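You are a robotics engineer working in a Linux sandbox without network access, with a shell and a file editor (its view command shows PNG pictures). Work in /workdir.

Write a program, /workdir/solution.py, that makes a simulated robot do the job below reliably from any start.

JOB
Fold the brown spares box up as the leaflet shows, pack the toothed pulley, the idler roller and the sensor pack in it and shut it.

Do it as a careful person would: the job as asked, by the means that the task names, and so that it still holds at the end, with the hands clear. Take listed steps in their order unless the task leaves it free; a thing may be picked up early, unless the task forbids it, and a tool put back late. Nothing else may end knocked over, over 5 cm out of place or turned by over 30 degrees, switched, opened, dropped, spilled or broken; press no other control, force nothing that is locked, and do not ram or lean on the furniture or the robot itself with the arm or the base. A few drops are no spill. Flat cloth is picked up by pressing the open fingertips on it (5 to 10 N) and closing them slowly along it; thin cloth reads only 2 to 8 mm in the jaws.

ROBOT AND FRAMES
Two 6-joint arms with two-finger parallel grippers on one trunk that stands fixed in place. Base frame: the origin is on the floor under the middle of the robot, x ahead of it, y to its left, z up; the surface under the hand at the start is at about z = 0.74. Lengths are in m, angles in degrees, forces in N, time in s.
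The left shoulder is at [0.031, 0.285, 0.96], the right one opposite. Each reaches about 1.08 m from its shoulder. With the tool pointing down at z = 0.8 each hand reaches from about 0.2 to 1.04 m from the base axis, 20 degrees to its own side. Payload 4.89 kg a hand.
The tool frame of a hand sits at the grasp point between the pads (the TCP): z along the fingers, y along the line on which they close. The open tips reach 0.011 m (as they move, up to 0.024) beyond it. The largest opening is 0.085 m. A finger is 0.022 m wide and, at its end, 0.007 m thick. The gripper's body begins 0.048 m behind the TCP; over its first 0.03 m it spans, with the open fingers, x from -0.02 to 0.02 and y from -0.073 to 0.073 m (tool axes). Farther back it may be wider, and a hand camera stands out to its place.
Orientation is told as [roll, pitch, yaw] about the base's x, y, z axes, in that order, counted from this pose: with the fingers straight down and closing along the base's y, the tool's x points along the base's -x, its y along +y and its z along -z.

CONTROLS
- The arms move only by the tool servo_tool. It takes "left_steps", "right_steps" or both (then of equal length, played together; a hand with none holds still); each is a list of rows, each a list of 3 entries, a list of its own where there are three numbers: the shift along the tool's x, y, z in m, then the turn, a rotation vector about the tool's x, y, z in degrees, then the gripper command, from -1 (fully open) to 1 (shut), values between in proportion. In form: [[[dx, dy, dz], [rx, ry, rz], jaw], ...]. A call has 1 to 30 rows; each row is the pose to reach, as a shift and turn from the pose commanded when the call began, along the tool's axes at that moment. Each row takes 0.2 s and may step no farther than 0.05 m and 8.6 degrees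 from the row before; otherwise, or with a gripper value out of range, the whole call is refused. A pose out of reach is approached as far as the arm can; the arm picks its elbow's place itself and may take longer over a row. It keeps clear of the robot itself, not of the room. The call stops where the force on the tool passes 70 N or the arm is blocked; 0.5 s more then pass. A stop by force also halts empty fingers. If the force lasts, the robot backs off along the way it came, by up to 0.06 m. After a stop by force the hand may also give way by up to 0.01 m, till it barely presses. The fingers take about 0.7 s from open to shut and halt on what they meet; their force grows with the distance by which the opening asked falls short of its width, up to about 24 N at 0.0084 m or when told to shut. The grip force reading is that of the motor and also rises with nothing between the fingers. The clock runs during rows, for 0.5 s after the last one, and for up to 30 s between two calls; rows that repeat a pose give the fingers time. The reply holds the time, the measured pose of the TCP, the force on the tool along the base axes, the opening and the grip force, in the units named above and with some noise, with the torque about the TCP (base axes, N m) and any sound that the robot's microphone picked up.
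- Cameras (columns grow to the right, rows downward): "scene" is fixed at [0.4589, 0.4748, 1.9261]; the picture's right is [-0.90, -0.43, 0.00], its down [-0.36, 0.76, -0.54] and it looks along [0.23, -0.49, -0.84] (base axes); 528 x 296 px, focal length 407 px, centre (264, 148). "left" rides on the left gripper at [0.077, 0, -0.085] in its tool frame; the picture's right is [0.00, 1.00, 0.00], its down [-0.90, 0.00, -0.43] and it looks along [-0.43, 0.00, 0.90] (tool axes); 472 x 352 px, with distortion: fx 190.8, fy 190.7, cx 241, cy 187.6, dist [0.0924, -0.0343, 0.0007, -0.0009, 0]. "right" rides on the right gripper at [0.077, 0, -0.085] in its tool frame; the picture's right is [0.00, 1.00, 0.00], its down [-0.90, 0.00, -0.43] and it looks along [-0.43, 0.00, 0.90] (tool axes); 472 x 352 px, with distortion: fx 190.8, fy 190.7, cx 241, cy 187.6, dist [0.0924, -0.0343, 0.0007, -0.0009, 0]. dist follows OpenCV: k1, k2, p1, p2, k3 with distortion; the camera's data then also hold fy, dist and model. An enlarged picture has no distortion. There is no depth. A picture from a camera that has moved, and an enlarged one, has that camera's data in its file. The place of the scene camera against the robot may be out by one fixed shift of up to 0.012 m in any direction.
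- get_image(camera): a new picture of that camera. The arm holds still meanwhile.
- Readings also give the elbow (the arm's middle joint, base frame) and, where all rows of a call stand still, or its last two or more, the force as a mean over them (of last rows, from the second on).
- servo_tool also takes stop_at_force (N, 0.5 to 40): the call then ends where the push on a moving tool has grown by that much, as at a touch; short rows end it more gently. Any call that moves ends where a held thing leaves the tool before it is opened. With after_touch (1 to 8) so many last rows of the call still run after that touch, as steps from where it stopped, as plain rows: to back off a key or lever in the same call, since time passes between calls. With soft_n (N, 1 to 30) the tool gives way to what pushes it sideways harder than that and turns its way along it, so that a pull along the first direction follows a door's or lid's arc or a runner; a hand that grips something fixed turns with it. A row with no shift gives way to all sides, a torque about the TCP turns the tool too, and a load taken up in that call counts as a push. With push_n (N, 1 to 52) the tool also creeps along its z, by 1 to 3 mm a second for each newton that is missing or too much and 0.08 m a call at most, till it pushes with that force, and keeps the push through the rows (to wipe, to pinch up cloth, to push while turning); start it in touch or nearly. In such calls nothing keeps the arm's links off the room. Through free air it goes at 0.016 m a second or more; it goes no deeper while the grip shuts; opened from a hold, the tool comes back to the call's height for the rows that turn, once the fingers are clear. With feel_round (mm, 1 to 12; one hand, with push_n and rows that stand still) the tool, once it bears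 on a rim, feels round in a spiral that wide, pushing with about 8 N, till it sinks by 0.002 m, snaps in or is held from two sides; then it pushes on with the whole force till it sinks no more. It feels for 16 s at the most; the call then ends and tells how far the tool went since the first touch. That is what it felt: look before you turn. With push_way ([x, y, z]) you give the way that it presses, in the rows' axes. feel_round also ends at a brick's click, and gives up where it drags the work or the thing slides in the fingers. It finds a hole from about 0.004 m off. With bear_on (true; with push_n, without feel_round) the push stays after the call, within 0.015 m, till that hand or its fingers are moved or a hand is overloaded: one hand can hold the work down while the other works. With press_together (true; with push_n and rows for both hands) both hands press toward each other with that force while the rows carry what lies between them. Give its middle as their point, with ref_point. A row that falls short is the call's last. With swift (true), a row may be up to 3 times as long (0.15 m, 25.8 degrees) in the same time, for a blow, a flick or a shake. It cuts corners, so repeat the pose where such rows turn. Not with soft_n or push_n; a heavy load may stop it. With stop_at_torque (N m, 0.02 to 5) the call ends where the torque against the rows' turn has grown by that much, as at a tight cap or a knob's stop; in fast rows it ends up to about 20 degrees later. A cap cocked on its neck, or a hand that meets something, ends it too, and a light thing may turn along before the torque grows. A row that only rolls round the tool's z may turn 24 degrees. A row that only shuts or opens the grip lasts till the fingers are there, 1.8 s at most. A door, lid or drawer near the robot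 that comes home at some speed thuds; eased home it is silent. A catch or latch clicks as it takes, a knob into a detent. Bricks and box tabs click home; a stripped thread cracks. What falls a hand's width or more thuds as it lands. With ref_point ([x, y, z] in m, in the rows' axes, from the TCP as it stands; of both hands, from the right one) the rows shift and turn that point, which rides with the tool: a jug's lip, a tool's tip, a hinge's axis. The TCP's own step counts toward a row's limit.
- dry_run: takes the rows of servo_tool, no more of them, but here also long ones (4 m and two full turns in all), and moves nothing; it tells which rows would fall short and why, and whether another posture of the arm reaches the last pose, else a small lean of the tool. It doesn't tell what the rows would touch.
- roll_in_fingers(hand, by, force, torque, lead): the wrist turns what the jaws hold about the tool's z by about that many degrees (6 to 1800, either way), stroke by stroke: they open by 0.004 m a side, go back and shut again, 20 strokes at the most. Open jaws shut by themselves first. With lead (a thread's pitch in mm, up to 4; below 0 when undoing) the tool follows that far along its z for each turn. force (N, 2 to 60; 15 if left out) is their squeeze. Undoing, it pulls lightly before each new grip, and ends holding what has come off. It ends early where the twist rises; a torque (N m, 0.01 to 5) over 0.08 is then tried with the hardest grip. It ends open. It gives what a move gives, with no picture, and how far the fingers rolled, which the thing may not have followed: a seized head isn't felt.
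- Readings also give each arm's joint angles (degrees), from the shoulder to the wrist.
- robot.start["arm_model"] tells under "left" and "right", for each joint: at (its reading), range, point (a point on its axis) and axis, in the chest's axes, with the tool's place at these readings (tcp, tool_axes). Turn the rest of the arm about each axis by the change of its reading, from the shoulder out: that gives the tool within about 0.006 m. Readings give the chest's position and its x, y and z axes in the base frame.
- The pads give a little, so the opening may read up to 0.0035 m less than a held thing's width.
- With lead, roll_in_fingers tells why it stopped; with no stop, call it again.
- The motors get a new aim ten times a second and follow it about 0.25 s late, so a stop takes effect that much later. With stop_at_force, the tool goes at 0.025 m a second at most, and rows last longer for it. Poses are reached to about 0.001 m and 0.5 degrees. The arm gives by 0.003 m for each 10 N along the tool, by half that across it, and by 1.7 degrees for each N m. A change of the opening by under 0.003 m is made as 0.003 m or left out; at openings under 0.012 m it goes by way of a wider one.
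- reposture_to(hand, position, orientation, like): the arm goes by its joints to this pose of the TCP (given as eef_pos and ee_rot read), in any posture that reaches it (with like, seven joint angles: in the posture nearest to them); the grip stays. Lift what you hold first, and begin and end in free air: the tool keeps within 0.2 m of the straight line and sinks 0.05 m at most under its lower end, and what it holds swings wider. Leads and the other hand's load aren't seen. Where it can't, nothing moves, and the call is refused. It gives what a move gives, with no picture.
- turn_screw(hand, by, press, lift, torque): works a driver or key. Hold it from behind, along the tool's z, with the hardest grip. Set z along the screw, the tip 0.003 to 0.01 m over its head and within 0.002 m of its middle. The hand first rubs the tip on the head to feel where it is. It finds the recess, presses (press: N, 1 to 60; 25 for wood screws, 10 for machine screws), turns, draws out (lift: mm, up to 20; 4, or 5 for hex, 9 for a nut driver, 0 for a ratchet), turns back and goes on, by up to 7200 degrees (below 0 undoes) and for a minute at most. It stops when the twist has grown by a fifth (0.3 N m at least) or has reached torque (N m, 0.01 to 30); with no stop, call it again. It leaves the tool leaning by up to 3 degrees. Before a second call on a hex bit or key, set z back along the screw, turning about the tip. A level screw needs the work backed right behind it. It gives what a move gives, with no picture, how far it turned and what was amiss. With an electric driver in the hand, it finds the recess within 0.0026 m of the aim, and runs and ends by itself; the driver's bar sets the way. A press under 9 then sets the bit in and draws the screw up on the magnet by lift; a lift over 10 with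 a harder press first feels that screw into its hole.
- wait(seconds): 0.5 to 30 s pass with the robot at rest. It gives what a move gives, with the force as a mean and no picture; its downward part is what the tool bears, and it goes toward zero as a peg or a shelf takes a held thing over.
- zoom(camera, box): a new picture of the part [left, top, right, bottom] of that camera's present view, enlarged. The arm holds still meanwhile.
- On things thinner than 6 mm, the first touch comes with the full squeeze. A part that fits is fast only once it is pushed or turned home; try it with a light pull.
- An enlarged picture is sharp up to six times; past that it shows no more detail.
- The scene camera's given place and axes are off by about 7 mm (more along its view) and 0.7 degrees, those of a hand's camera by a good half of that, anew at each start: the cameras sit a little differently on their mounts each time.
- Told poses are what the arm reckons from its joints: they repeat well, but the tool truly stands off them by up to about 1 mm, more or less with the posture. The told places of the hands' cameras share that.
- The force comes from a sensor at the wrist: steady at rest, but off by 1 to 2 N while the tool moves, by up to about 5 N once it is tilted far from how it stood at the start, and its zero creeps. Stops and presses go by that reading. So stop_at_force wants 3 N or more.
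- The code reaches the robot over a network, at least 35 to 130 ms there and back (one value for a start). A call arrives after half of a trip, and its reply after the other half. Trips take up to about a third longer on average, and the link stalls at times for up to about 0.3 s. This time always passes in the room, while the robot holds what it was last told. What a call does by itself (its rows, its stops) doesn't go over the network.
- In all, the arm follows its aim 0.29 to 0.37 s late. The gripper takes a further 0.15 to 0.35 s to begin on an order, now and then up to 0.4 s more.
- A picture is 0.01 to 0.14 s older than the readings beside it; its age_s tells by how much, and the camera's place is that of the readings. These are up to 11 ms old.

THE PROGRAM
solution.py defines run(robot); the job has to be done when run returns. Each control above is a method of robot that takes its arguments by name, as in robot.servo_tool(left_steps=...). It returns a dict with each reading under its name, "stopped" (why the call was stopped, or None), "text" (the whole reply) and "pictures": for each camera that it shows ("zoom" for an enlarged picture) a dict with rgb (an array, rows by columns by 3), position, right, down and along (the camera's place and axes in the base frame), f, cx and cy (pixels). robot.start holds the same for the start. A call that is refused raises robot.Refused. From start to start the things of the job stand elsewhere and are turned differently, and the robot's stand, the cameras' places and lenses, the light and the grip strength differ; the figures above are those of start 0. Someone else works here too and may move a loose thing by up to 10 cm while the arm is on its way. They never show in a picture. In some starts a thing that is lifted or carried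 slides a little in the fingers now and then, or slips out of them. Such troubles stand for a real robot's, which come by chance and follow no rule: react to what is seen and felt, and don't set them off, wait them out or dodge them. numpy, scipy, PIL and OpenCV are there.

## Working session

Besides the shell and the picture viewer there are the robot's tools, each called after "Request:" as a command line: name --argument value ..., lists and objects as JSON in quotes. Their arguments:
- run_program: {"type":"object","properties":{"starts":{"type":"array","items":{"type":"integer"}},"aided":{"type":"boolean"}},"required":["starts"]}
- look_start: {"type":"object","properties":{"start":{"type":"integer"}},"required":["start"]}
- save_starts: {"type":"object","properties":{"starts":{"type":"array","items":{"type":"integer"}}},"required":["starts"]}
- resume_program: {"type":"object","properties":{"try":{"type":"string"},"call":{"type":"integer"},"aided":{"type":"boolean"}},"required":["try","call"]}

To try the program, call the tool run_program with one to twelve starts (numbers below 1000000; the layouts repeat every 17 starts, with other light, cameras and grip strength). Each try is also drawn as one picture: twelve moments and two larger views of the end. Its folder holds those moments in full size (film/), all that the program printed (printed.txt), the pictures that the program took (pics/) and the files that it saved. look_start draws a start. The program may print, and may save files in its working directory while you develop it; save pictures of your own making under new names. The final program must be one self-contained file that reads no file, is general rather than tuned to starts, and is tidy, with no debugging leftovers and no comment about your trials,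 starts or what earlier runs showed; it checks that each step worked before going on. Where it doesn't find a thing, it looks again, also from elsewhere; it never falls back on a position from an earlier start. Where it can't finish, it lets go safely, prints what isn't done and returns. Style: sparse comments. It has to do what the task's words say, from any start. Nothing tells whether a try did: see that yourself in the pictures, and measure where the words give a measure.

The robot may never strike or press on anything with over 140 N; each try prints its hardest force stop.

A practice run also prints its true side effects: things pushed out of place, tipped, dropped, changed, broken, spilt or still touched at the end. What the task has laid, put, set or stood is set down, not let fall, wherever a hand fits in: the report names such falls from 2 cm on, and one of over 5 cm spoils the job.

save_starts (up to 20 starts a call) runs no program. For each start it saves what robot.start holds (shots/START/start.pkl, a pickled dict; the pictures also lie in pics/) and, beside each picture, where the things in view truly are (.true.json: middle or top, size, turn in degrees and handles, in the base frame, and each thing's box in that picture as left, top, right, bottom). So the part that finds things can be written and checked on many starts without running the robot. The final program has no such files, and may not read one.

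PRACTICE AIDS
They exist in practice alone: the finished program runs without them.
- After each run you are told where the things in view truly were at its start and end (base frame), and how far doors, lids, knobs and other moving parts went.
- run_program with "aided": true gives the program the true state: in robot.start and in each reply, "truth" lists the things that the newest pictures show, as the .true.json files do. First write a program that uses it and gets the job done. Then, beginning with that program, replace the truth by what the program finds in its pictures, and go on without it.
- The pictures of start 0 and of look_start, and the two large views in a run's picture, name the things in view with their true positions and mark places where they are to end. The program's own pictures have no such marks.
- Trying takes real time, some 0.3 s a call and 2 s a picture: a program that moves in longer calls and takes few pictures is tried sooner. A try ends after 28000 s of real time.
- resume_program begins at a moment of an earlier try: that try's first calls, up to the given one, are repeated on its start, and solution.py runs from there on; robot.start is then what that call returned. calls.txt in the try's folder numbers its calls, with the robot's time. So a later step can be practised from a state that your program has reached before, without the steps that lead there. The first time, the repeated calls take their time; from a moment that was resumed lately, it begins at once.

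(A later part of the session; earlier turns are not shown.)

```bash
cd /workdir; ls dev; wc -l dev/p*.py dev/hook.py; cat dev/p1_core.py
```

```text
base0.py
base1.py
build.sh
dl.py
evfit.py
exp.sh
hook.py
lg.sh
lib.py
mk.sh
mock.py
mont.py
p1_core.py
p2_vision.py
p3_job.py
pr.sh
reach.py
sum.sh
vis.py
  219 dev/p1_core.py
  349 dev/p2_vision.py
  779 dev/p3_job.py
   72 dev/hook.py
 1419 total
"""Fold the spares box, pack the pulley, the roller and the sensor pack in it, and shut it.

Lengths are in mm and angles in degrees. The box frame has its origin on the table under the
middle of the box's floor, Y toward the front wall and X toward the far side.
"""
from collections import namedtuple

import cv2
import numpy as np
from scipy.optimize import least_squares
from scipy.spatial.transform import Rotation

LEFT, RIGHT = HANDS = ('left', 'right')
UP = np.array([0, 0, 1.0])
TOOL_DOWN = np.diag([-1.0, 1, -1])
OPEN = 85
SHOULDER = {LEFT: np.array([60, 420, 960]), RIGHT: np.array([60, -420, 960])}
LONGEST_STRETCH = 795

Pose = namedtuple('Pose', 'place axes gap')


class Failed(Exception):
    """A step could not be done."""


class Blocked(Exception):
    """A move ended early against something."""


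def vec(*values):
    return np.array(values, float)


def sin(angle):
    return np.sin(np.radians(angle))


def cos(angle):
    return np.cos(np.radians(angle))


def polar(length, angle):
    return length * vec(cos(angle), sin(angle))


def turn(rotvec):
    return Rotation.from_rotvec(np.asarray(rotvec, float), degrees=True).as_matrix()


def rotvec_of(matrix):
    return Rotation.from_matrix(matrix).as_rotvec(degrees=True)


def wrap(angle, period=360):
    return (angle + period / 2) % period - period / 2


def raised(pose, by):
    return pose._replace(place=pose.place + by * UP)


def finger_reach(gap):
    return np.interp(gap, [0, 21, 42.5, 64, 85], [24, 23.7, 21.5, 17.5, 11])


def stretch(hand, pose):
    """Distance from the shoulder to the first wrist joint that `pose` asks for."""
    wrist = pose.place - 242 * pose.axes[:, 2] - SHOULDER[hand]
    aside = np.degrees(np.arcsin(134 / np.linalg.norm(wrist[:2]))) * np.sign(SHOULDER[hand][1])
    plane = np.array([turn(aside * UP) @ (*wrist[:2], 0) / np.linalg.norm(wrist[:2]), UP])
    outward, upward = plane @ pose.axes[:, 2]
    return np.linalg.norm(plane @ wrist - 100 * vec(-upward, outward) / np.hypot(outward, upward))


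class Frame:
    """A level frame on the table, in which poses of the hands are given."""

    def __init__(self, x, y, z, yaw=0.0):
        self.origin, self.yaw, self.axes = vec(x, y, z), yaw, turn(yaw * UP)

    def world(self, points):
        return np.asarray(points, float) @ self.axes.T + self.origin

    def local(self, points):
        return (np.asarray(points, float) - self.origin) @ self.axes

    def pose(self, tip, yaw=0, lean=(0, 0), gap=0, at=(0, 0)):
        """The pose that puts the point `at` (tool x, y) of the fingertips on `tip`.

        The top of the hand leans toward X and Y by the angles in `lean`.
        """
        axes = self.axes @ turn((-lean[1], lean[0], 0)) @ turn(yaw * UP) @ TOOL_DOWN
        return Pose(self.world(tip) - axes @ vec(*at, finger_reach(gap)), axes, gap)

    def lean_to_reach(self, hand, tip, lean=(0, 0)):
        """`lean`, increased toward the shoulder until the arm reaches `tip`."""
        inward, lean = (self.local(SHOULDER[hand]) - tip)[:2], vec(*lean)
        for _ in range(40):
            if stretch(hand, self.pose(tip, 0, lean)) > LONGEST_STRETCH:
                lean += inward / np.linalg.norm(inward)
        return lean

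    def reach(self, hand, tip, yaw=0, lean=(0, 0), gap=0):
        return self.pose(tip, yaw, self.lean_to_reach(hand, tip, lean), gap)


class Arms:
    """Moves the hands along straight lines between absolute poses."""

    def __init__(self, robot):
        self.robot, self.state, self.heard = robot, dict(robot.start), ''
        self.aim = {hand: self.measured(hand)._replace(gap=min(self.gap(hand), OPEN)) for hand in HANDS}

    def call(self, control, **arguments):
        reply = getattr(self.robot, control)(**arguments)
        self.state.update(reply)
        self.heard += str(reply.get('heard') or '')
        return reply

    def gap(self, hand):
        return 1000 * self.state[hand + '_opening']

    def force(self, hand):
        return vec(*self.state[hand + '_contact_force'])

    def measured(self, hand):
        axes = Rotation.from_euler('xyz', self.state[hand + '_ee_rot'], degrees=True).as_matrix()
        return Pose(1000 * vec(*self.state[hand + '_eef_pos']), axes @ TOOL_DOWN, self.gap(hand))

    def tip(self, hand):
        place, axes, _ = self.measured(hand)
        return place + axes[:, 2] * finger_reach(self.aim[hand].gap)

    def sync(self, hand):
        self.aim[hand] = self.measured(hand)._replace(gap=self.aim[hand].gap)

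    def settle(self, *hands):
        """Let hands in free air come to rest, and go on from where they truly are."""
        self.wait(0.5)
        for hand in hands:
            self.sync(hand)

    def wait(self, seconds):
        self.call('wait', seconds=seconds)

    def path(self, hand, poses, step):
        rows, last = [], self.aim[hand]
        for pose in poses:
            shift, twist = pose.place - last.place, rotvec_of(last.axes.T @ pose.axes)
            count = int(np.ceil(max(np.linalg.norm(shift) / step, np.linalg.norm(twist) / 8, 1e-6)))
            rows += [Pose(last.place + shift * t, last.axes @ turn(twist * t), last.gap + (pose.gap - last.gap) * t)
                     for t in np.arange(1, count + 1) / count]
            last = pose
        return rows

    def send(self, rows, **options):
        steps = {}
        for hand, poses in rows.items():
            place, axes, _ = self.aim[hand]
            steps[hand + '_steps'] = [[(axes.T @ (pose.place - place) / 1000).tolist(),
                                       rotvec_of(axes.T @ pose.axes).tolist(),
                                       float(np.clip(1 - 2 * pose.gap / OPEN, -1, 1))] for pose in poses]
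            self.aim[hand] = poses[-1]
        reply = self.call('servo_tool', **steps, **options)
        stopped = reply['stopped'] or ('short by' in reply['text'] and 'a pose is out of reach')
        if stopped or 'push_n' in options:
            for hand in rows:
                self.sync(hand)
        return stopped

    def move(self, ways, step=40):
        """Move each hand in `ways` through its poses, `step` mm a row at most."""
        paths = {hand: self.path(hand, poses, step) for hand, poses in ways.items()}
        count = max(map(len, paths.values()))
        paths = {hand: rows + rows[-1:] * (count - len(rows)) for hand, rows in paths.items()}
        for first in range(0, count, 30):
            rows = {hand: path[first:first + 30] for hand, path in paths.items()}
            for _ in range(5):
                stopped = self.send(rows)
                # Card that springs from between the fingers ends a call without any harm.
                if not stopped or 'held thing' not in stopped:
                    break
                rows = {hand: self.path(hand, self.remaining(hand, poses), step) for hand, poses in rows.items()}
                rows = {hand: (poses + poses[-1:] * 30)[:min(30, max(map(len, rows.values())))]
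                        for hand, poses in rows.items()}
            if stopped:
                raise Blocked(stopped)

    def remaining(self, hand, poses):
        now = self.measured(hand)
        misses = [np.linalg.norm(pose.place - now.place) + abs(pose.gap - now.gap) / 4 for pose in poses]
        return poses[min(int(np.argmin(misses)) + 1, len(poses) - 1):]

    def go(self, hand, *poses, step=40):
        self.move({hand: poses}, step)

    def shift(self, hand, by, step=40):
        self.go(hand, self.aim[hand]._replace(place=self.aim[hand].place + by), step=step)

    def grip(self, hand, gap):
        self.go(hand, self.aim[hand]._replace(gap=gap))

    def press(self, hand, way, force, by=(0, 0, 0), rows=3, keep=False):
        """Push along `way` with `force` while shifting `by`; `keep` holds the push afterwards."""
        start = self.aim[hand]
        poses = [start._replace(place=start.place + vec(*by) * t) for t in np.arange(1, rows + 1) / rows]
        options = {'bear_on': True} if keep else {}
        way = start.axes.T @ way / np.linalg.norm(way)
        stopped = self.send({hand: poses}, push_n=float(force), push_way=way.tolist(), **options)
        if stopped and 'held thing' not in stopped:
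            raise Blocked(stopped)

    def touch(self, hand, by, force=4, step=2):
        """Move slowly by `by` until the hand meets something; tells whether it did."""
        start = self.aim[hand]
        rows = self.path(hand, [start._replace(place=start.place + by)], step)
        return any(self.send({hand: rows[first:first + 30]}, stop_at_force=force)
                   for first in range(0, len(rows), 30))
```

```bash
cd /workdir; cat dev/p3_job.py
```

```text
OUTWARD = {LEFT: 1, RIGHT: -1}
ITEM_WIDTH = {PULLEY: 42, ROLLER: 38, SENSOR: 40}
ITEM_RADIUS = {PULLEY: 21, ROLLER: 19, SENSOR: 39}
ITEM_SLOT = {PULLEY: (-43, 10), ROLLER: (44, 10), SENSOR: (0, -42)}

# Where the working hand's camera looks from (tip, yaw), and where and how the other hand holds the box.
Look = namedtuple('Look', 'hand tip yaw')
Hold = namedtuple('Hold', 'hand spot lean force against yaw', defaults=((0, 0), 0))
OVER_BACK = Look(RIGHT, (0, -120, 170), 90)
OVER_LID = Look(RIGHT, (0, -320, 170), 90)
OVER_TRAY = Look(RIGHT, (20, -90, 210), 0)
OVER_FRONT = Look(LEFT, (0, 140, 170), -90)
OVER_ITEMS = Look(LEFT, (30, 30, 170), 0)
HOLD_BACK = Hold(RIGHT, (0, -40), (0, -25), 42)
HOLD_FRONT = Hold(LEFT, (0, 40), (0, 25), 42)


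class Bench:
    """Knows where the table and the box are, and brings the box within reach of both hands."""

    def __init__(self, robot):
        self.arms = Arms(robot)
        self.mount = {hand: np.zeros(7) for hand in HANDS}
        self.bias = {hand: np.zeros(4) for hand in HANDS}
        self.table = Frame(0, 0, 740)
        self.box, self.folds, self.items = {}, {}, {}
        self.edge = self.left_end = self.station = self.holding = None

    def view(self, hand):
        self.arms.settle(hand)
        return View(self.arms.call('get_image', camera=hand)['pictures'][hand], self.mount[hand])

    def set_box(self, hand, frame):
        """Each arm reckons its place a little differently, so each has its own frame of the box."""
        for other in HANDS:
            self.box[other] = Frame(*(np.r_[frame.origin, frame.yaw] + self.bias[other] - self.bias[hand]))

    def rise(self, hand, height):
        missing = self.table.origin[2] + height - self.arms.tip(hand)[2]
        if missing > 3:
            self.arms.shift(hand, missing * UP)

    def stand_by(self, hand):
        self.rise(hand, 110)
        self.arms.go(hand, self.table.reach(hand, (self.edge + 80, {LEFT: 300, RIGHT: -560}[hand], 260), gap=OPEN))

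    def survey(self):
        for hand in HANDS:
            self.rise(hand, 330)
        for x, y, z in ((600, 200, 400), (520, 130, 450), (700, 260, 380)):
            self.arms.move({hand: [self.table.reach(hand, (x, OUTWARD[hand] * y - 20, z), gap=OPEN)] for hand in HANDS})
            views = [self.view(hand) for hand in HANDS]
            box = search_box(views, Frame(700, -150, self.table.origin[2]), 400, range(-180, 180, 4), {})
            if not box:
                continue
            x, y, z = box.origin
            xs, ys = np.arange(x - 40, 280, -4), np.arange(y + 200, 800, 4)
            front = find_rim(views, grid(xs, np.arange(-600, 300, 10), z))
            if front is None:
                continue
            left = find_rim(views[:1], grid(xs[front] + np.arange(30, 330, 10), ys, z).transpose(1, 0, 2))
            self.edge, self.left_end = xs[front], ys[left] if left else 500
            self.set_box(LEFT, box)
            self.choose_station()
            return
        raise Failed('the blank was not found')

    def choose_station(self):
        """The box is folded square to the table's edge, where the left hand still reaches its lid."""
        for y in range(-150, -40, 10):
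            self.station = Frame(self.edge + 105, y, self.table.origin[2])
            farthest = self.station.pose((35, -190, 100), lean=(-10, 20)), self.station.pose((145, 60, 110), lean=(0, 10))
            if all(stretch(LEFT, pose) < LONGEST_STRETCH + 5 for pose in farthest):
                return

    def calibrate(self, hand):
        """Find how the hand's camera sits on its mount, from four views of the flat blank."""
        self.stand_by(RIGHT if hand == LEFT else LEFT)
        out = OUTWARD[hand]
        for _ in range(3):
            x, y, z = self.box[hand].origin
            over, views = Frame(min(x, self.edge + 170), y + {LEFT: 40, RIGHT: -100}[hand], z), []
            self.rise(hand, 150)
            for aside, height, yaw in ((90, 240, -90), (90, 170, 0), (-90, 240, 90), (-70, 150, 0)):
                self.arms.go(hand, over.reach(hand, (0, out * aside, height), out * yaw, gap=OPEN))
                views.append(self.view(hand))
            rough = search_box(views[-2:], self.box[hand], 150, self.box[hand].yaw + np.arange(-48, 49, 3), {})
            fit = rough and fit_box(views, rough, {}, calibrate=True, reaches=(18, 10, 6, 4))
            self.box[hand] = fit[0] if fit else rough or self.box[hand]
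            if fit and all(fit_box([View(view.picture, fit[2])], fit[0], {}, reaches=(4,)) for view in views[::2]):
                self.mount[hand] = fit[2]
                return
        raise Failed(f'the {hand} camera could not be set on the blank')

    def feel_table(self, hand):
        box, spot = self.box[hand], (0, OUTWARD[hand] * 110)
        self.arms.go(hand, box.pose((*spot, 100)), box.pose((*spot, 14)))
        self.arms.settle(hand)
        if not self.arms.touch(hand, -25 * UP, step=1):
            raise Failed('the blank was not felt under the hand')
        self.box[hand] = Frame(*box.origin[:2], self.arms.tip(hand)[2] - CARD, box.yaw)
        self.arms.shift(hand, 15 * UP, step=5)
        self.rise(hand, 110)

    def gauge(self):
        """Set both arms and their cameras on the blank where it will be folded."""
        for hand in HANDS:
            self.feel_table(hand)
            felt = self.box[hand]
            self.bias[hand] = np.array([0, 0, felt.origin[2] - self.table.origin[2], 0])
            self.stand_by(hand)
        for hand in HANDS:
            self.calibrate(hand)
        skew = np.r_[self.box[RIGHT].origin - self.box[LEFT].origin, self.box[RIGHT].yaw - self.box[LEFT].yaw]
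        if abs(skew).max() < 5:
            self.bias[RIGHT] = self.bias[LEFT] + skew
        self.set_box(RIGHT, self.box[RIGHT])

    def look(self, look, insist=True):
        """Find the box anew from above and return the view; other places are tried if need be."""
        hand, loose = look.hand, {name: 8 for name in self.folds if name not in self.fixed_folds()}
        for aside in ((0, 0, 0), (0, 0, 0), (-30, OUTWARD[hand] * 30, 60), (20, OUTWARD[hand] * 50, 120)):
            box = self.box[hand]
            self.rise(hand, 110)
            self.arms.go(hand, box.reach(hand, vec(*look.tip) + aside, look.yaw, gap=OPEN))
            view = self.view(hand)
            fit = fit_box([view], box, self.folds, loose)
            if not fit:
                rough = search_box([view], box, 140, box.yaw + np.arange(-45, 46, 3), self.folds)
                fit = rough and fit_box([view], rough, self.folds, loose)
            if fit:
                self.set_box(hand, fit[0])
            if (fit and np.linalg.norm(fit[0].origin - box.origin) < 25) or not (fit or insist):
                return view
        raise Failed('the box was lost from sight')

    def fixed_folds(self):
        latched = self.folds.get('front wall') == 90
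        return ['front wall', 'wall top', 'inner wall', *SIDE.values(), *FRONT_EAR.values()] * latched

    def on_station(self, distance, angle):
        box = self.box[LEFT]
        return np.linalg.norm((box.origin - self.station.origin)[:2]) < distance and abs(wrap(box.yaw)) < angle

    def drag_frames(self):
        """The box's way to its station: first turned and drawn in, then slid along the edge."""
        (x, y, z), yaw, (to_x, to_y, _) = self.box[LEFT].origin, wrap(self.box[LEFT].yaw), self.station.origin
        drawn = [Frame(x + (to_x - x) * t, y, z, yaw * (1 - t)) for t in np.linspace(0, 1, 10)]
        return drawn + [Frame(to_x, y + (to_y - y) * t, z) for t in np.linspace(0.2, 1, 5)]

    def drag(self):
        """Slide the box to its station with a fingertip on each end, where it turns most easily."""
        arms, frames, ways = self.arms, self.drag_frames(), {}
        for hand, y, yaw in ((RIGHT, -240 if self.folds.get('flap') else -325, 0),
                             (LEFT, 30 if self.folds.get('front wall') else 170, -90)):
            x = 0 if self.folds else np.clip(self.station.origin[0] - frames[0].world((0, y, 0))[0], -55, 55)
            tips, lean = [self.table.local(frame.world((x, y, 0))) for frame in frames], (0, 0)
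            for tip in tips:
                lean = self.table.lean_to_reach(hand, tip + 70 * UP, lean)
            ways[hand] = [self.table.pose(tip, yaw, lean) for tip in tips]
            arms.go(hand, raised(ways[hand][0], 100), raised(ways[hand][0], 22))
        for hand in HANDS:
            arms.settle(hand)
            if not arms.touch(hand, -32 * UP, step=1.5):
                raise Blocked('no card under the hand')
            depth = arms.aim[hand].place[2] - ways[hand][0].place[2] - 8
            ways[hand] = [raised(pose, depth) for pose in ways[hand]]
        arms.move({hand: way[:1] for hand, way in ways.items()})
        arms.move(ways, step=12)
        for height in (10, 22, 100):
            arms.move({hand: [raised(way[-1], height)] for hand, way in ways.items()})
        self.set_box(LEFT, frames[-1])

    def hold(self, hold, look):
        """Have one hand bear on the box while the other finds it exactly; returns that view."""
        if hold != self.holding:
            self.release()
            if self.outward_move(hold.hand, hold.spot) > self.outward_move(look.hand, look.tip):
                self.hover(hold)
            self.look(look)
            if not self.on_station(30, 8):
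                self.bring_to_station()
                self.look(look)
            self.bear_on(hold)
        return self.look(look)

    def outward_move(self, hand, spot):
        return OUTWARD[hand] * (spot[1] - self.box[hand].local(self.arms.tip(hand))[1])

    def hold_pose(self, hold, height):
        box = self.box[hold.hand]
        return box.pose((*hold.spot, height), hold.yaw, box.lean_to_reach(hold.hand, (*hold.spot, 0), hold.lean))

    def hover(self, hold):
        self.arms.go(hold.hand, self.hold_pose(hold, 100))

    def bear_on(self, hold):
        arms, hand, box = self.arms, hold.hand, self.box[hold.hand]
        self.hover(hold)
        arms.go(hand, self.hold_pose(hold, 18))
        arms.go(hand, self.hold_pose(hold, 7), step=4)
        self.holding = hold
        arms.press(hand, -UP, hold.force, rows=8, keep=True)
        for _ in range(2):
            # The arm bends under its own push; take out the sideways load that this leaves.
            ease = (arms.force(hand) - box.axes @ (*hold.against, 0)) * (0.22, 0.22, 0)
            if np.linalg.norm(ease) > 0.6:
                arms.press(hand, -UP, hold.force, ease, keep=True)

    def release(self):
        if self.holding:
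            hand, self.holding = self.holding.hand, None
            self.arms.shift(hand, 32 * UP, step=8)
            self.arms.sync(hand)
            self.rise(hand, 100)

    def back_off(self):
        """Take both hands off whatever they have met."""
        self.holding = None
        for hand in HANDS:
            self.arms.sync(hand)
            try:
                if self.arms.aim[hand].gap < 20 and self.arms.gap(hand) > 2:
                    self.arms.grip(hand, self.arms.gap(hand) + 14)
                self.arms.shift(hand, -30 * self.arms.aim[hand].axes[:, 2], step=6)
                self.arms.settle(hand)
                self.rise(hand, 130)
            except Blocked:
                continue

    def attempt(self, what, action, *arguments, tries=3):
        """Run `action` until it reports success."""
        for _ in range(tries):
            try:
                if action(*arguments):
                    return
                self.release()
            except Blocked:
                self.back_off()
        raise Failed(f'could not {what}')


class Picker(Bench):
    """Finds and carries the loose parts with the left hand."""

    def on_table(self, points):
        return (points[..., 0] > self.edge) & (points[..., 0] < self.edge + 620) & (points[..., 1] < self.left_end)

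    def spot_item(self, view, item, around, span):
        others = [place.origin for name, place in self.items.items() if name != item]

        def allowed(points):
            apart = [np.linalg.norm((points - other)[..., :2], axis=-1) > 30 for other in others]
            return np.all([self.on_table(points)] + apart, axis=0)

        return find_item(view, item, around, span, allowed)

    def find_items(self, wanted):
        """Look over the table until each of the `wanted` items has been seen."""
        for item in wanted:
            self.items.pop(item, None)
        for ahead, y, yaw in ((170, 170, 0), (330, 170, 0), (170, 30, 0), (330, 300, 0), (120, 300, 0), (250, 120, 60)):
            self.rise(LEFT, 110)
            self.arms.go(LEFT, self.table.reach(LEFT, (self.edge + min(ahead, 200), y, 290), yaw, gap=OPEN),
                         self.table.reach(LEFT, (self.edge + ahead, y, 290), yaw, gap=OPEN))
            view = self.view(LEFT)
            for item in (SENSOR, ROLLER, PULLEY):
                if item in wanted and item not in self.items:
                    found = self.spot_item(view, item, Frame(self.edge + ahead + 30, y, self.box[LEFT].origin[2]), 300)
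                    self.items.update({item: found} if found else {})
            if all(item in self.items for item in wanted):
                return
        raise Failed('not found: ' + ', '.join(item for item in wanted if item not in self.items))

    def in_box(self, place, margin=0):
        x, y, _ = self.box[LEFT].local(place.origin)
        return self.folds.get('front wall') == 90 and abs(x) < 90 - margin and -82 + margin < y < 78 - margin

    def grasp_pose(self, item):
        """The hand shut on the item, turned so that its fingers keep clear of the other items."""
        place, inside = self.items[item], self.in_box(self.items[item])
        tip = self.table.local(place.origin) + (2 + CARD * inside) * UP
        lean = self.table.lean_to_reach(LEFT, tip + 60 * UP)
        natural = np.degrees(np.arctan2(-lean[1], -lean[0])) if lean.any() else self.box[LEFT].yaw

        def crowding(yaw):
            grasp = Frame(*place.origin, yaw)
            gaps = [np.linalg.norm(np.maximum(abs(grasp.local(other.origin)[:2]) - (11, 48), 0)) - ITEM_RADIUS[name]
                    for name, other in self.items.items() if name != item]
            return -min(gaps + [8]) + abs(yaw - natural) / 30

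        yaw = place.yaw if item == SENSOR else min(natural + np.arange(-75, 76, 15), key=crowding)
        tip[2] += 28 * abs(lean @ (-sin(yaw), cos(yaw))) / 57 + 11 * abs(lean @ (cos(yaw), sin(yaw))) / 57
        return self.table.pose(tip, yaw, lean, ITEM_WIDTH[item])

    def pick(self, item):
        """Home in on the item from two heights and grip it; returns the grasp, or None."""
        arms, seen = self.arms, None
        for _ in range(3):
            for height, span in ((130, 130), (55, 30)):
                grasp, seen = self.grasp_pose(item), self.items[item]
                inside = self.in_box(seen)
< truncated lines 305-480 >
... length - 7
            if not kept:
                break
        arms.shift(RIGHT, box.axes @ (way * 12 - UP * 3 * kept), step=3)
        arms.shift(RIGHT, box.axes @ way * 12, step=6)
        arms.sync(RIGHT)
        return kept

    def sweep(self, hand, hinge, way, length, start, end, lean=(0, 0)):
        """Lead a panel's edge along its arc with the side of the shut fingertips."""
        half, poses = 11 if way[0] else 7, []
        for angle in np.linspace(start, end, int(abs(end - start) / 7) + 2):
            out, up = polar(length if angle < 90 else length - 11, angle)
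            out, up = out + CARD / 2 * sin(angle), up + CARD / 2 - (11 if angle < 90 else CARD / 2 * cos(angle))
            poses.append(self.box[hand].pose(hinge + way * (out + half) + UP * up, 0, lean))
        self.arms.go(hand, *poses, step=8)

    def raise_panel(self, name, hold, look, hinge, length, overbend, dwell, rest):
        """Fold a panel that lies flat; `rest` is the angle at which it should then stay."""
        arms, hinge, way = self.arms, vec(*hinge, 0), vec(*PANELS[name][2], 0)
        self.hold(hold, look)
        if self.folds.get(name, 0) < 15:
            if not self.break_crease(hinge, way, length, 90 if way[0] else 0):
                return False
            self.folds[name] = 23
            self.look(look)
        box = self.box[RIGHT]
        arms.go(RIGHT, *[box.pose(hinge + way * (length + 20) + UP * z) for z in (100, 8)])
        arms.settle(RIGHT)
        self.sweep(RIGHT, hinge, way, length, 18, overbend)
        arms.wait(dwell)
        self.sweep(RIGHT, hinge, way, length, overbend, rest - 22)
        self.folds[name] = rest
        if name in SIDE.values():
            self.folds.update({ear: -20 for ear, panel in PANELS.items() if panel[0] == name})
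        view = self.look(look, insist=False)
        self.folds[name] = fold_by_outline(view, self.box[RIGHT], self.folds, name, range(0, 116, 3))
        return self.folds[name] >= rest - 12

    def raise_side(self, side):
        hold = Hold(LEFT, (-35 * side, 55), (-10 * side, 25), 45, (-5 * side, 0))
        return self.raise_panel(SIDE[side], hold, OVER_BACK, (91.5 * side, -15), 53, 156, 6, 86)

    def raise_wing(self, side):
        hold = Hold(LEFT, (-35 * side, -190), (-5, 20), 45, (-5 * side, 0))
        return self.raise_panel(WING[side], hold, OVER_LID, (87 * side, -258), 44, 165, 6, 96)

    def raise_flap(self):
        hold = Hold(LEFT, (0, -175), (0, 20), 45, (0, -5))
        return self.raise_panel('flap', hold, Look(RIGHT, (0, -300, 170), 0), (0, -302.7), 44.3, 108, 2, 61)

    def fold_ear(self, side, end):
        """Turn in the ear at the front (`end` 1) or back (-1) of a side."""
        if end > 0:
            name, look, hold, wall = FRONT_EAR[side], OVER_FRONT, HOLD_BACK, 80
        else:
            name, look, hold, wall = BACK_EAR[side], OVER_BACK, HOLD_FRONT, 85
        self.hold(hold, look)
        arms, hand, box = self.arms, look.hand, self.box[look.hand]
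        up, inward, ahead = vec(side * cos(wall), 0, sin(wall)), vec(-side * sin(wall), 0, cos(wall)), vec(0, end, 0)

        def behind(angle, height=26):
            along, back = ahead * cos(angle) + inward * sin(angle), ahead * sin(angle) - inward * cos(angle)
            stand_off = 4.4 + 9 * abs(back @ inward) + 7 * abs(back @ ahead)
            tip = vec(side * 91.5, end * 84, CARD / 2) + up * height + along * 38 + back * stand_off
            return box.reach(hand, tip, 0, (side * (90 - wall), 0))

        arms.go(hand, behind(-30, 100), behind(-30))
        arms.go(hand, *map(behind, np.linspace(-30, 160, 16)), step=10)
        arms.wait(5)
        arms.go(hand, *map(behind, np.linspace(160, 70, 8)), behind(70, 100), step=20)
        self.folds.update({name: 88, SIDE[side]: min(self.folds[SIDE[side]], 80)})
        view = self.look(look, insist=False)
        self.folds[SIDE[side]] = fold_by_outline(view, self.box[hand], self.folds, SIDE[side], range(50, 110))
        self.folds[name] = fold_by_edges(view, self.box[hand], self.folds, name, range(-40, 125, 2))
        return self.folds[name] >= 78

    def square_sides(self):
        """Folding the ears has drawn the sides outward; push them upright again."""
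        self.hold(HOLD_BACK, OVER_FRONT)
        arms, box = self.arms, self.box[LEFT]
        for side in (FAR, NEAR):
            arms.go(LEFT, *[box.reach(LEFT, (145 * side, 60, z), 0, (0, 10)) for z in (100, 35)])
            self.sweep(LEFT, vec(91.5 * side, 60, 0), vec(side, 0, 0), 53, 60, 93, (0, 10))
            arms.go(LEFT, *[box.reach(LEFT, (130 * side, 60, z), 0, (0, 10)) for z in (42, 100)])
            self.folds[SIDE[side]] = 88
        view = self.look(OVER_FRONT)
        return all(fold_by_outline(view, self.box[LEFT], self.folds, name, range(50, 110)) >= 83 for name in SIDE.values())

    def front_wall_angle(self):
        view = self.look(Look(LEFT, (0, 90, 190), 0), insist=False)
        return fold_by_outline(view, self.box[LEFT], self.folds, 'front wall', range(0, 100, 2))

    def raise_front_wall(self):
        self.hold(HOLD_BACK, OVER_FRONT)
        arms, box, way = self.arms, self.box[LEFT], vec(0, 1, 0)
        if not self.folds.get('inner wall'):
            pad = self.pad_on_edge(LEFT, way * 86.5, way, 112.5, 0, 10)
            self.prise(LEFT, way, 112.5, 0, 3, 10)
            self.prise(LEFT, way, 112.5, 3, 15, 10, rows=8)
            arms.go(LEFT, *[pad(*vec(57, 0) + polar(51, angle)) for angle in (42, 52, 62, 72)], step=4)
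            arms.shift(LEFT, box.axes @ way * 35, step=8)
            arms.shift(LEFT, 40 * UP)

        def edge(y, z, lean):
            return box.pose((0, y, z), 0, (0, lean), at=(0, -7))

        arms.go(LEFT, edge(200, 90, 25), edge(200, 8, 25))
        arms.settle(LEFT)
        arms.go(LEFT, edge(152, 8, 25), step=6)
        arms.go(LEFT, *[edge(*vec(86.5, 1.4) + polar(63, angle), np.interp(angle, (30, 90), (25, 10)))
                        for angle in np.linspace(7, 92, 20)], step=5)
        arms.wait(3)
        arms.go(LEFT, edge(110, 70, 10), edge(150, 70, 10), edge(165, 80, 0), step=10)
        self.folds.update({'front wall': 47, 'wall top': 8, 'inner wall': 31})
        if self.front_wall_angle() >= 30:
            return True
        self.folds.update({'front wall': 0, 'wall top': 0, 'inner wall': 0})
        return False

    def crease_wall_top(self):
        """Bend the narrow top of the front wall over first, or the tabs would miss their slots."""
        arms, box = self.arms, self.box[LEFT]

        def edge(y, z, lean=0):
            return box.pose((0, y, z), 0, (0, lean), at=(0, -7))

        def on_inner_wall(wall):
            return vec(86.5, 1.4) + polar(53, wall) + polar(6.8, wall + 10) + polar(12, wall + 45) + polar(1.4, wall - 45)

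        arms.go(LEFT, edge(175, 120), edge(160, 80), edge(*on_inner_wall(47) + (8, 0)), step=20)
        arms.settle(LEFT)
        arms.go(LEFT, *[edge(*on_inner_wall(wall)) for wall in np.linspace(47, 88, 6)], step=5)
        arms.go(LEFT, edge(75, 66, -5), edge(72, 60, -10), edge(71, 55, -15), edge(71, 50, -15), edge(73, 39, -15), step=2)
        arms.press(LEFT, -UP, 32, rows=10)
        arms.wait(4)
        creased = box.local(arms.tip(LEFT))[2] < 53
        arms.shift(LEFT, 20 * UP, step=5)
        arms.sync(LEFT)
        arms.go(LEFT, edge(110, 85), edge(150, 85), step=20)
        self.folds.update({'front wall': 52, 'wall top': 56, 'inner wall': 32})
        return creased

    def roll_inner_wall(self):
        """Pinch the inner wall against the front wall, then press the top until the tabs click."""
        arms, box = self.arms, self.box[LEFT]

        def outer_pad(y, z, gap, lean=0):
            return box.pose((0, y, z), 0, (0, lean), gap, (0, gap / 2))

        arms.heard = ''
        if not self.crease_wall_top():
            return False
        arms.go(LEFT, outer_pad(150, 90, 75, 25), outer_pad(135, 34, 75, 25), step=20)
        arms.settle(LEFT)
        arms.go(LEFT, *[outer_pad(*vec(88.5, 1.4) + polar(45, angle), 75, 25) for angle in np.linspace(52, 89, 5)], step=6)
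        arms.go(LEFT, outer_pad(89, 46, 36, 25), step=2)
        for z, gap, lean in ((46, 36, 25), (41, 36, 3), (12, 36, 0), (11, 28, 0), (11, 22, 0), (12, 16, 0), (12, 12, 0)):
            arms.go(LEFT, outer_pad(89, z, gap, lean), step=3)
        arms.go(LEFT, box.pose((0, 83.5, 12)))
        arms.go(LEFT, box.pose((0, 83, 10), gap=30))
        arms.go(LEFT, box.pose((0, 83, 75), gap=30), step=15)
        self.folds.update({'front wall': 89, 'wall top': 80, 'inner wall': 100})
        if not self.front_wall_angle() >= 82:
            self.folds.update({'front wall': 52, 'wall top': 56, 'inner wall': 32})
            return False
        for x in (0, -50, 50):
            arms.go(LEFT, *[box.pose((x, 81, z), 0, (0, -5)) for z in (90, 62)])
            for force in (10, 20, 30):
                arms.press(LEFT, -UP, force, rows=8)
            arms.shift(LEFT, 30 * UP, step=5)
            arms.sync(LEFT)
            if arms.heard.count('click') >= 2:
                break
        self.folds.update({'front wall': 90, 'wall top': 93, 'inner wall': 86})
        self.folds.update({name: 90 for name in (*SIDE.values(), *FRONT_EAR.values())})
        if 'click' in arms.heard and self.front_wall_angle() >= 84:
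            return True
        self.folds['front wall'] = 60
        return False

    def raise_back_wall(self):
        """Swing the lid up by its flap, so that the back wall's crease gives and not the lid's."""
        self.hold(Hold(LEFT, (0, 20), (0, 15), 20, yaw=-90), Look(RIGHT, (0, -280, 220), 0))
        arms, box = self.arms, self.box[RIGHT]

        def on_flap(swing, gap=0, depth=20):
            lean = min(np.clip(self.folds['flap'], 50, 75) - 90 + swing, 25)
            back, up = polar(216.2 - 1.5 * min(1, swing / 10), swing)
            return box.pose((0, -86.5 - back + depth * sin(lean), 1.4 + up + depth * cos(lean)), 0, (0, lean), gap)

        start = self.folds.get('back wall', 0)
        arms.go(RIGHT, on_flap(start, 30, 110), on_flap(start, 30), step=15)
        arms.go(RIGHT, on_flap(start))
        arms.go(RIGHT, *map(on_flap, np.linspace(start, 82, 24)[1:]), step=15)
        arms.wait(3)
        arms.go(RIGHT, *map(on_flap, np.linspace(82, 52, 8)[1:]), step=15)
        arms.go(RIGHT, on_flap(52, 30))
        arms.go(RIGHT, on_flap(52, 30, 90), step=20)
        self.folds.update({'back wall': 26, 'lid': 1})
        view = self.look(Look(RIGHT, (0, -170, 270), 0), insist=False)
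        self.folds['back wall'] = fold_by_outline(view, self.box[RIGHT], self.folds, 'back wall', range(0, 70))
        return self.folds['back wall'] >= 14

    def shut_lid(self):
        """The right hand brings the lid over and hooks the back wall; the left tucks the flap in."""
        arms = self.arms
        self.look(OVER_FRONT)

        def tucker(y, z):
            return self.box[LEFT].pose((0, y, z), -90, (0, 30), 60, (-11, 0))

        def on_lid(wall, slope, lean, along, gap):
            stand_off = 1.4 + 7 * max(0, sin(slope + lean))
            y, z = vec(-86.5, 1.4) + polar(53.1, 180 - wall) + polar(along, slope) + polar(stand_off, slope + 90)
            return self.box[RIGHT].pose((0, y, z), 0, (0, lean), gap, (0, gap / 2))

        def hooked(slope):
            y, z = vec(1.4, 5.5) + polar(81, slope) + polar(1.4, slope + 90)
            return on_lid(90, slope, -min(40, np.degrees(np.arctan2(z, y))), 81, OPEN)

        def on_flap(slope, fold, along):
            return tucker(*vec(-86.5, 54.5) + polar(163.1, slope) + polar(along, slope - fold) + polar(1.4, slope - fold + 90))

        arms.go(LEFT, tucker(130, 110), tucker(120, 60), tucker(100, 42))
        arms.settle(LEFT)
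        arms.go(LEFT, tucker(89.5, 42), step=3)
        self.look(OVER_TRAY)
        box = self.box[RIGHT]
        arms.go(RIGHT, *[box.pose((0, y, z), 0, (0, -50)) for y, z in ((-355, 210), (-355, 40), (-285, 40))], step=30)
        arms.settle(RIGHT)
        arms.go(RIGHT, *[on_lid(wall, 180 - wall, -50, 143, 0) for wall in (15, 25, 35, 45)], step=15)
        arms.go(RIGHT, *[on_lid(45 + 45 * t, 135 - 45 * t, -50 + 10 * t, 143 - 62 * t, OPEN * t)
                         for t in np.linspace(0.2, 1, 5)], step=15)
        for slopes in ((80, 70, 60), (52, 44), (36, 30, 25)):
            arms.go(RIGHT, *map(hooked, slopes), step=8)
            if arms.force(RIGHT)[2] > 8:
                raise Blocked('a wing met the side')
        arms.go(LEFT, tucker(115, 50), tucker(125, 100), step=20)
        arms.go(LEFT, *[on_flap(25, fold, 25) for fold in (30, 50, 60, 75, 90, 106)], step=5)
        slopes = np.linspace(25, 12.5, 8)[1:]
        arms.move({RIGHT: list(map(hooked, slopes)), LEFT: [on_flap(slope, 106, 15 + 0.4 * slope) for slope in slopes]})
        arms.shift(LEFT, box.axes @ (0, 30, 10), step=5)
        arms.shift(LEFT, box.axes @ (0, 60, 60))
        for slope in (8, 4, 0):
            arms.go(RIGHT, hooked(slope), step=2)
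            if arms.force(RIGHT)[2] > 9:
                break
        arms.wait(4)
        arms.shift(RIGHT, box.axes @ (0, -5, 30), step=5)
        self.folds.update({'back wall': 88, 'lid': 91, 'flap': 89})
        view = self.look(Look(RIGHT, (-40, -40, 130), 0))
        return fold_by_outline(view, self.box[RIGHT], self.folds, 'lid', range(40, 96)) >= 87

    def steps(self):
        yield 'find the blank', self.find_blank
        for side in (NEAR, FAR):
            yield f'fold up the {SIDE[side]}', self.raise_side, side
        for end, ears in ((-1, BACK_EAR), (1, FRONT_EAR)):
            for side in (FAR, NEAR):
                yield f'fold in the {ears[side]}', self.fold_ear, side, end
        yield 'set the sides upright', self.square_sides
        yield 'fold up the front wall', self.raise_front_wall
        yield 'lock the inner wall', self.roll_inner_wall
        for side in (NEAR, FAR):
            yield f'fold up the {WING[side]}', self.raise_wing, side
        yield 'fold up the flap', self.raise_flap
        yield 'fold up the back wall', self.raise_back_wall
        yield 'find the parts', self.find_parts
        for item in ITEMS:
            yield f'pack the {item}', self.pack, item
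        yield 'shut the lid', self.shut_lid

    def find_blank(self):
        self.survey()
        self.calibrate(LEFT)
        self.set_box(LEFT, self.box[LEFT])
        self.bring_to_station()
        self.gauge()
        return True

    def find_parts(self):
        self.stand_by(RIGHT)
        self.release()
        self.find_items(ITEMS)
        return True


def run(robot):
    job = Job(robot)
    steps = list(job.steps())
    try:
        while steps:
            job.attempt(*steps[0])
            steps.pop(0)
        for hand in HANDS:
            job.stand_by(hand)
    except (Failed, Blocked, robot.Refused) as trouble:
        job.back_off()
        print(f'Stopped: {trouble}. Not done:', '; '.join(step[0] for step in steps))
```

```bash
cd /workdir; sed -n 300,485p dev/p3_job.py
```

```text
        arms, seen = self.arms, None
        for _ in range(3):
            for height, span in ((130, 130), (55, 30)):
                grasp, seen = self.grasp_pose(item), self.items[item]
                inside = self.in_box(seen)
                above = self.table.local(grasp.place) + (height + 10 * inside - 22) * UP
                if height > 100:
                    self.rise(LEFT, 110)
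                    arms.go(LEFT, self.table.reach(LEFT, above + (-10, 10, 20), np.degrees(np.arctan2(
                        -grasp.axes[0, 1], grasp.axes[1, 1])), gap=OPEN))
                else:
                    arms.go(LEFT, grasp._replace(place=grasp.place + (height + 10 * inside) * UP, gap=OPEN))
                found = self.spot_item(self.view(LEFT), item, Frame(*seen.origin[:2], self.item_floor(seen)), span)
                if not found:
                    break
                self.items[item] = Frame(*found.origin[:2], self.box[LEFT].origin[2], found.yaw)
            if found and np.linalg.norm((found.origin - seen.origin)[:2]) < 4:
                break
            if not found and height > 100:
                self.find_items([item])
        else:
            return None
        grasp, gap = self.grasp_pose(item), ITEM_WIDTH[item] + (14 if inside else 26)
        arms.go(LEFT, grasp._replace(place=grasp.place + 55 * UP, gap=gap))
        arms.go(LEFT, grasp._replace(place=grasp.place + 30 * UP, gap=gap))
        arms.settle(LEFT)
        if arms.touch(LEFT, grasp.place - arms.aim[LEFT].place, force=6, step=5) and arms.aim[LEFT].place[2] > grasp.place[2] + 5:
            return None
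        arms.grip(LEFT, 0)
        if not self.carrying(item):
            arms.grip(LEFT, gap)
            return None
        return arms.aim[LEFT]

    def item_floor(self, place):
        return self.box[LEFT].origin[2] + CARD * self.in_box(place)

    def carrying(self, item):
        return self.arms.gap(LEFT) > 15

    def carry(self, item, stops, floor):
        """Take the item through `stops` (frames of its foot) and set it down at height `floor`."""
        arms, grasp, start = self.arms, self.pick(item), self.items.get(item)
        if not grasp:
            return False
        start = Frame(*start.origin[:2], self.item_floor(start), start.yaw if item == SENSOR else np.degrees(
            np.arctan2(-grasp.axes[0, 1], grasp.axes[1, 1])))

        def carried(frame):
            return Pose(frame.world(start.local(grasp.place)), frame.axes @ start.axes.T @ grasp.axes, 0)

        stops = stops(start)
        for stop in stops:
            arms.go(LEFT, carried(stop), step=20)
            if not self.carrying(item):
                return False
        end = Frame(*stops[-1].origin[:2], floor + 16, stops[-1].yaw)
        arms.go(LEFT, carried(end), step=10)
        arms.settle(LEFT)
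        if not self.carrying(item):
            return False
        arms.touch(LEFT, -19 * UP, force=3, step=1.5)
        arms.grip(LEFT, arms.gap(LEFT) + 14)
        arms.shift(LEFT, 30 * UP, step=10)
        self.rise(LEFT, 110)
        self.items[item] = Frame(*end.origin[:2], self.box[LEFT].origin[2], end.yaw)
        return True

    def in_the_way(self, place, radius):
        """Whether a thing at `place` would be met by the box or by the hands that fold it."""
        x, y, _ = self.station.local(place)
        swept = np.array([frame.local(place)[:2] for frame in self.drag_frames()])
        near_blank = (abs(swept - (0, -74)) < vec(145, 274) + radius + 15).all(1).any()
        return near_blank or (abs(x) < 200 + radius and -450 < y < 245 + radius)

    def needs_parking(self, item):
        place = self.items[item]
        lean = self.table.lean_to_reach(LEFT, self.table.local(place.origin) + 60 * UP)
        return not self.in_box(place) and (np.linalg.norm(lean) > 3 or self.in_the_way(place.origin, ITEM_RADIUS[item]))

    def park(self, item):
        """Set the item down on a free and handy spot beside the station."""
        def stops(start):
            spots = grid(self.edge + np.arange(60, 300, 15), np.arange(self.left_end - 45, 0, -15), start.origin[2]).reshape(-1, 3)
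            room = [min([np.linalg.norm(spot - other.origin) for name, other in self.items.items() if name != item] + [95])
                    - 200 * self.in_the_way(spot, 50 if item == SENSOR else 35) - np.linalg.norm(spot - start.origin) / 50
                    for spot in spots]
            self.parking = Frame(*spots[np.argmax(room)] + 30 * UP, 0 if item == SENSOR else start.yaw)
            return [Frame(*start.origin + 30 * UP, start.yaw), self.parking]

        return self.carry(item, stops, self.box[LEFT].origin[2])

    def bring_to_station(self):
        for _ in range(4):
            self.stand_by(RIGHT)
            loose = [item for item in ITEMS if item not in self.items or not self.in_box(self.items[item])]
            for _ in range(6):
                self.find_items(loose)
                awkward = [item for item in loose if self.needs_parking(item)]
                if not awkward:
                    break
                for item in awkward:
                    self.park(item)
            else:
                raise Failed('could not clear the way for the blank')
            before = self.box[LEFT]
            self.look(OVER_FRONT)
            if np.linalg.norm(self.box[LEFT].origin - before.origin) > 15:
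                continue
            for _ in range(6):
                if self.on_station(8, 2.5):
                    return
                self.drag()
                self.look(OVER_FRONT)
        raise Failed('could not slide the blank within reach')

    def pack(self, item):
        self.look(OVER_ITEMS)
        if self.needs_parking(item) and np.linalg.norm(self.table.lean_to_reach(
                LEFT, self.table.local(self.items[item].origin) + 60 * UP)) > 3:
            self.park(item)
        box, (x, y) = self.box[LEFT], ITEM_SLOT[item]

        def stops(start):
            def at(x, y, z, yaw=box.yaw):
                return Frame(*box.world((x, y, z)), yaw)

            from_x, from_y, _ = box.local(start.origin)
            if self.in_box(start):
                return [at(from_x, from_y, 68, start.yaw), at(x, y, 68)]
            return [at(from_x, from_y, 30, start.yaw), at(from_x, max(from_y, 150), 30, start.yaw), at(x, 150, 30),
                    at(x, 140, 68), at(x, y, 68)]

        self.carry(item, stops, box.origin[2] + CARD)
        return self.packed(item, self.look(OVER_ITEMS))

    def packed(self, item, view):
        box = self.box[LEFT]
        found = self.spot_item(view, item, Frame(*box.origin + CARD * UP), 90)
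        if found and self.in_box(found):
            self.items[item] = Frame(*found.origin[:2], box.origin[2], found.yaw)
            extent = [(x, y, 0) for x in (-33, 33) for y in (-20, 20)] if item == SENSOR else [(0, 0, 0)]
            return all(self.in_box(Frame(*found.world(point)), 8 if item == SENSOR else 29) for point in extent)
        self.find_items([item])
        return False


class Job(Picker):
    """The steps of the leaflet. Card springs back, so most folds are overbent and held a while."""

    def pad_on_edge(self, hand, hinge, way, length, yaw, force):
        """Push the pad of one open finger against the edge of a flat panel."""
        arms, box = self.arms, self.box[hand]
        finger = (0, OPEN / 2 * np.sign((turn(yaw * UP) @ TOOL_DOWN)[:, 1] @ way))

        def pad(radius, z):
            return box.pose(hinge + way * radius + UP * z, yaw, way[:2] * 2.5, OPEN, finger)

        arms.go(hand, pad(length + 6, 100), pad(length + 6, 8))
        arms.settle(hand)
        arms.go(hand, pad(length + 5, -1), step=2)
        arms.go(hand, pad(length - 2, -1), step=2)
        arms.press(hand, box.axes @ -way, force, rows=4)
        return pad

    def prise(self, hand, way, length, start, end, force, rows=4):
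        """Carry the edge up its arc by the friction of the pad."""
        box, along = self.box[hand], np.cross(UP, way)
        out, up = polar(length, end) - polar(length, start)
        by = way * out + UP * up + along * (self.arms.force(hand) @ box.axes @ along) * 0.15
        out, up = polar(1, (start + end) / 2)
        self.arms.press(hand, box.axes @ (-way * out - UP * up), force, box.axes @ by, rows)

    def break_crease(self, hinge, way, length, yaw):
        """Raise a flat panel until it stays off the table; tells whether the pad kept its edge."""
        arms, box = self.arms, self.box[RIGHT]
        self.pad_on_edge(RIGHT, hinge, way, length, yaw, 18)
        for start, end, force in ((0, 6, 18), (6, 18, 18), (18, 34, 18), (34, 50, 12.6)):
            self.prise(RIGHT, way, length, start, end, force)
            pad = box.local(arms.tip(RIGHT)) + way * OPEN / 2 - hinge
            kept = np.hypot(pad @ way, pad[2]) > length - 7
            if not kept:
                break
        arms.shift(RIGHT, box.axes @ (way * 12 - UP * 3 * kept), step=3)
        arms.shift(RIGHT, box.axes @ way * 12, step=6)
        arms.sync(RIGHT)
```

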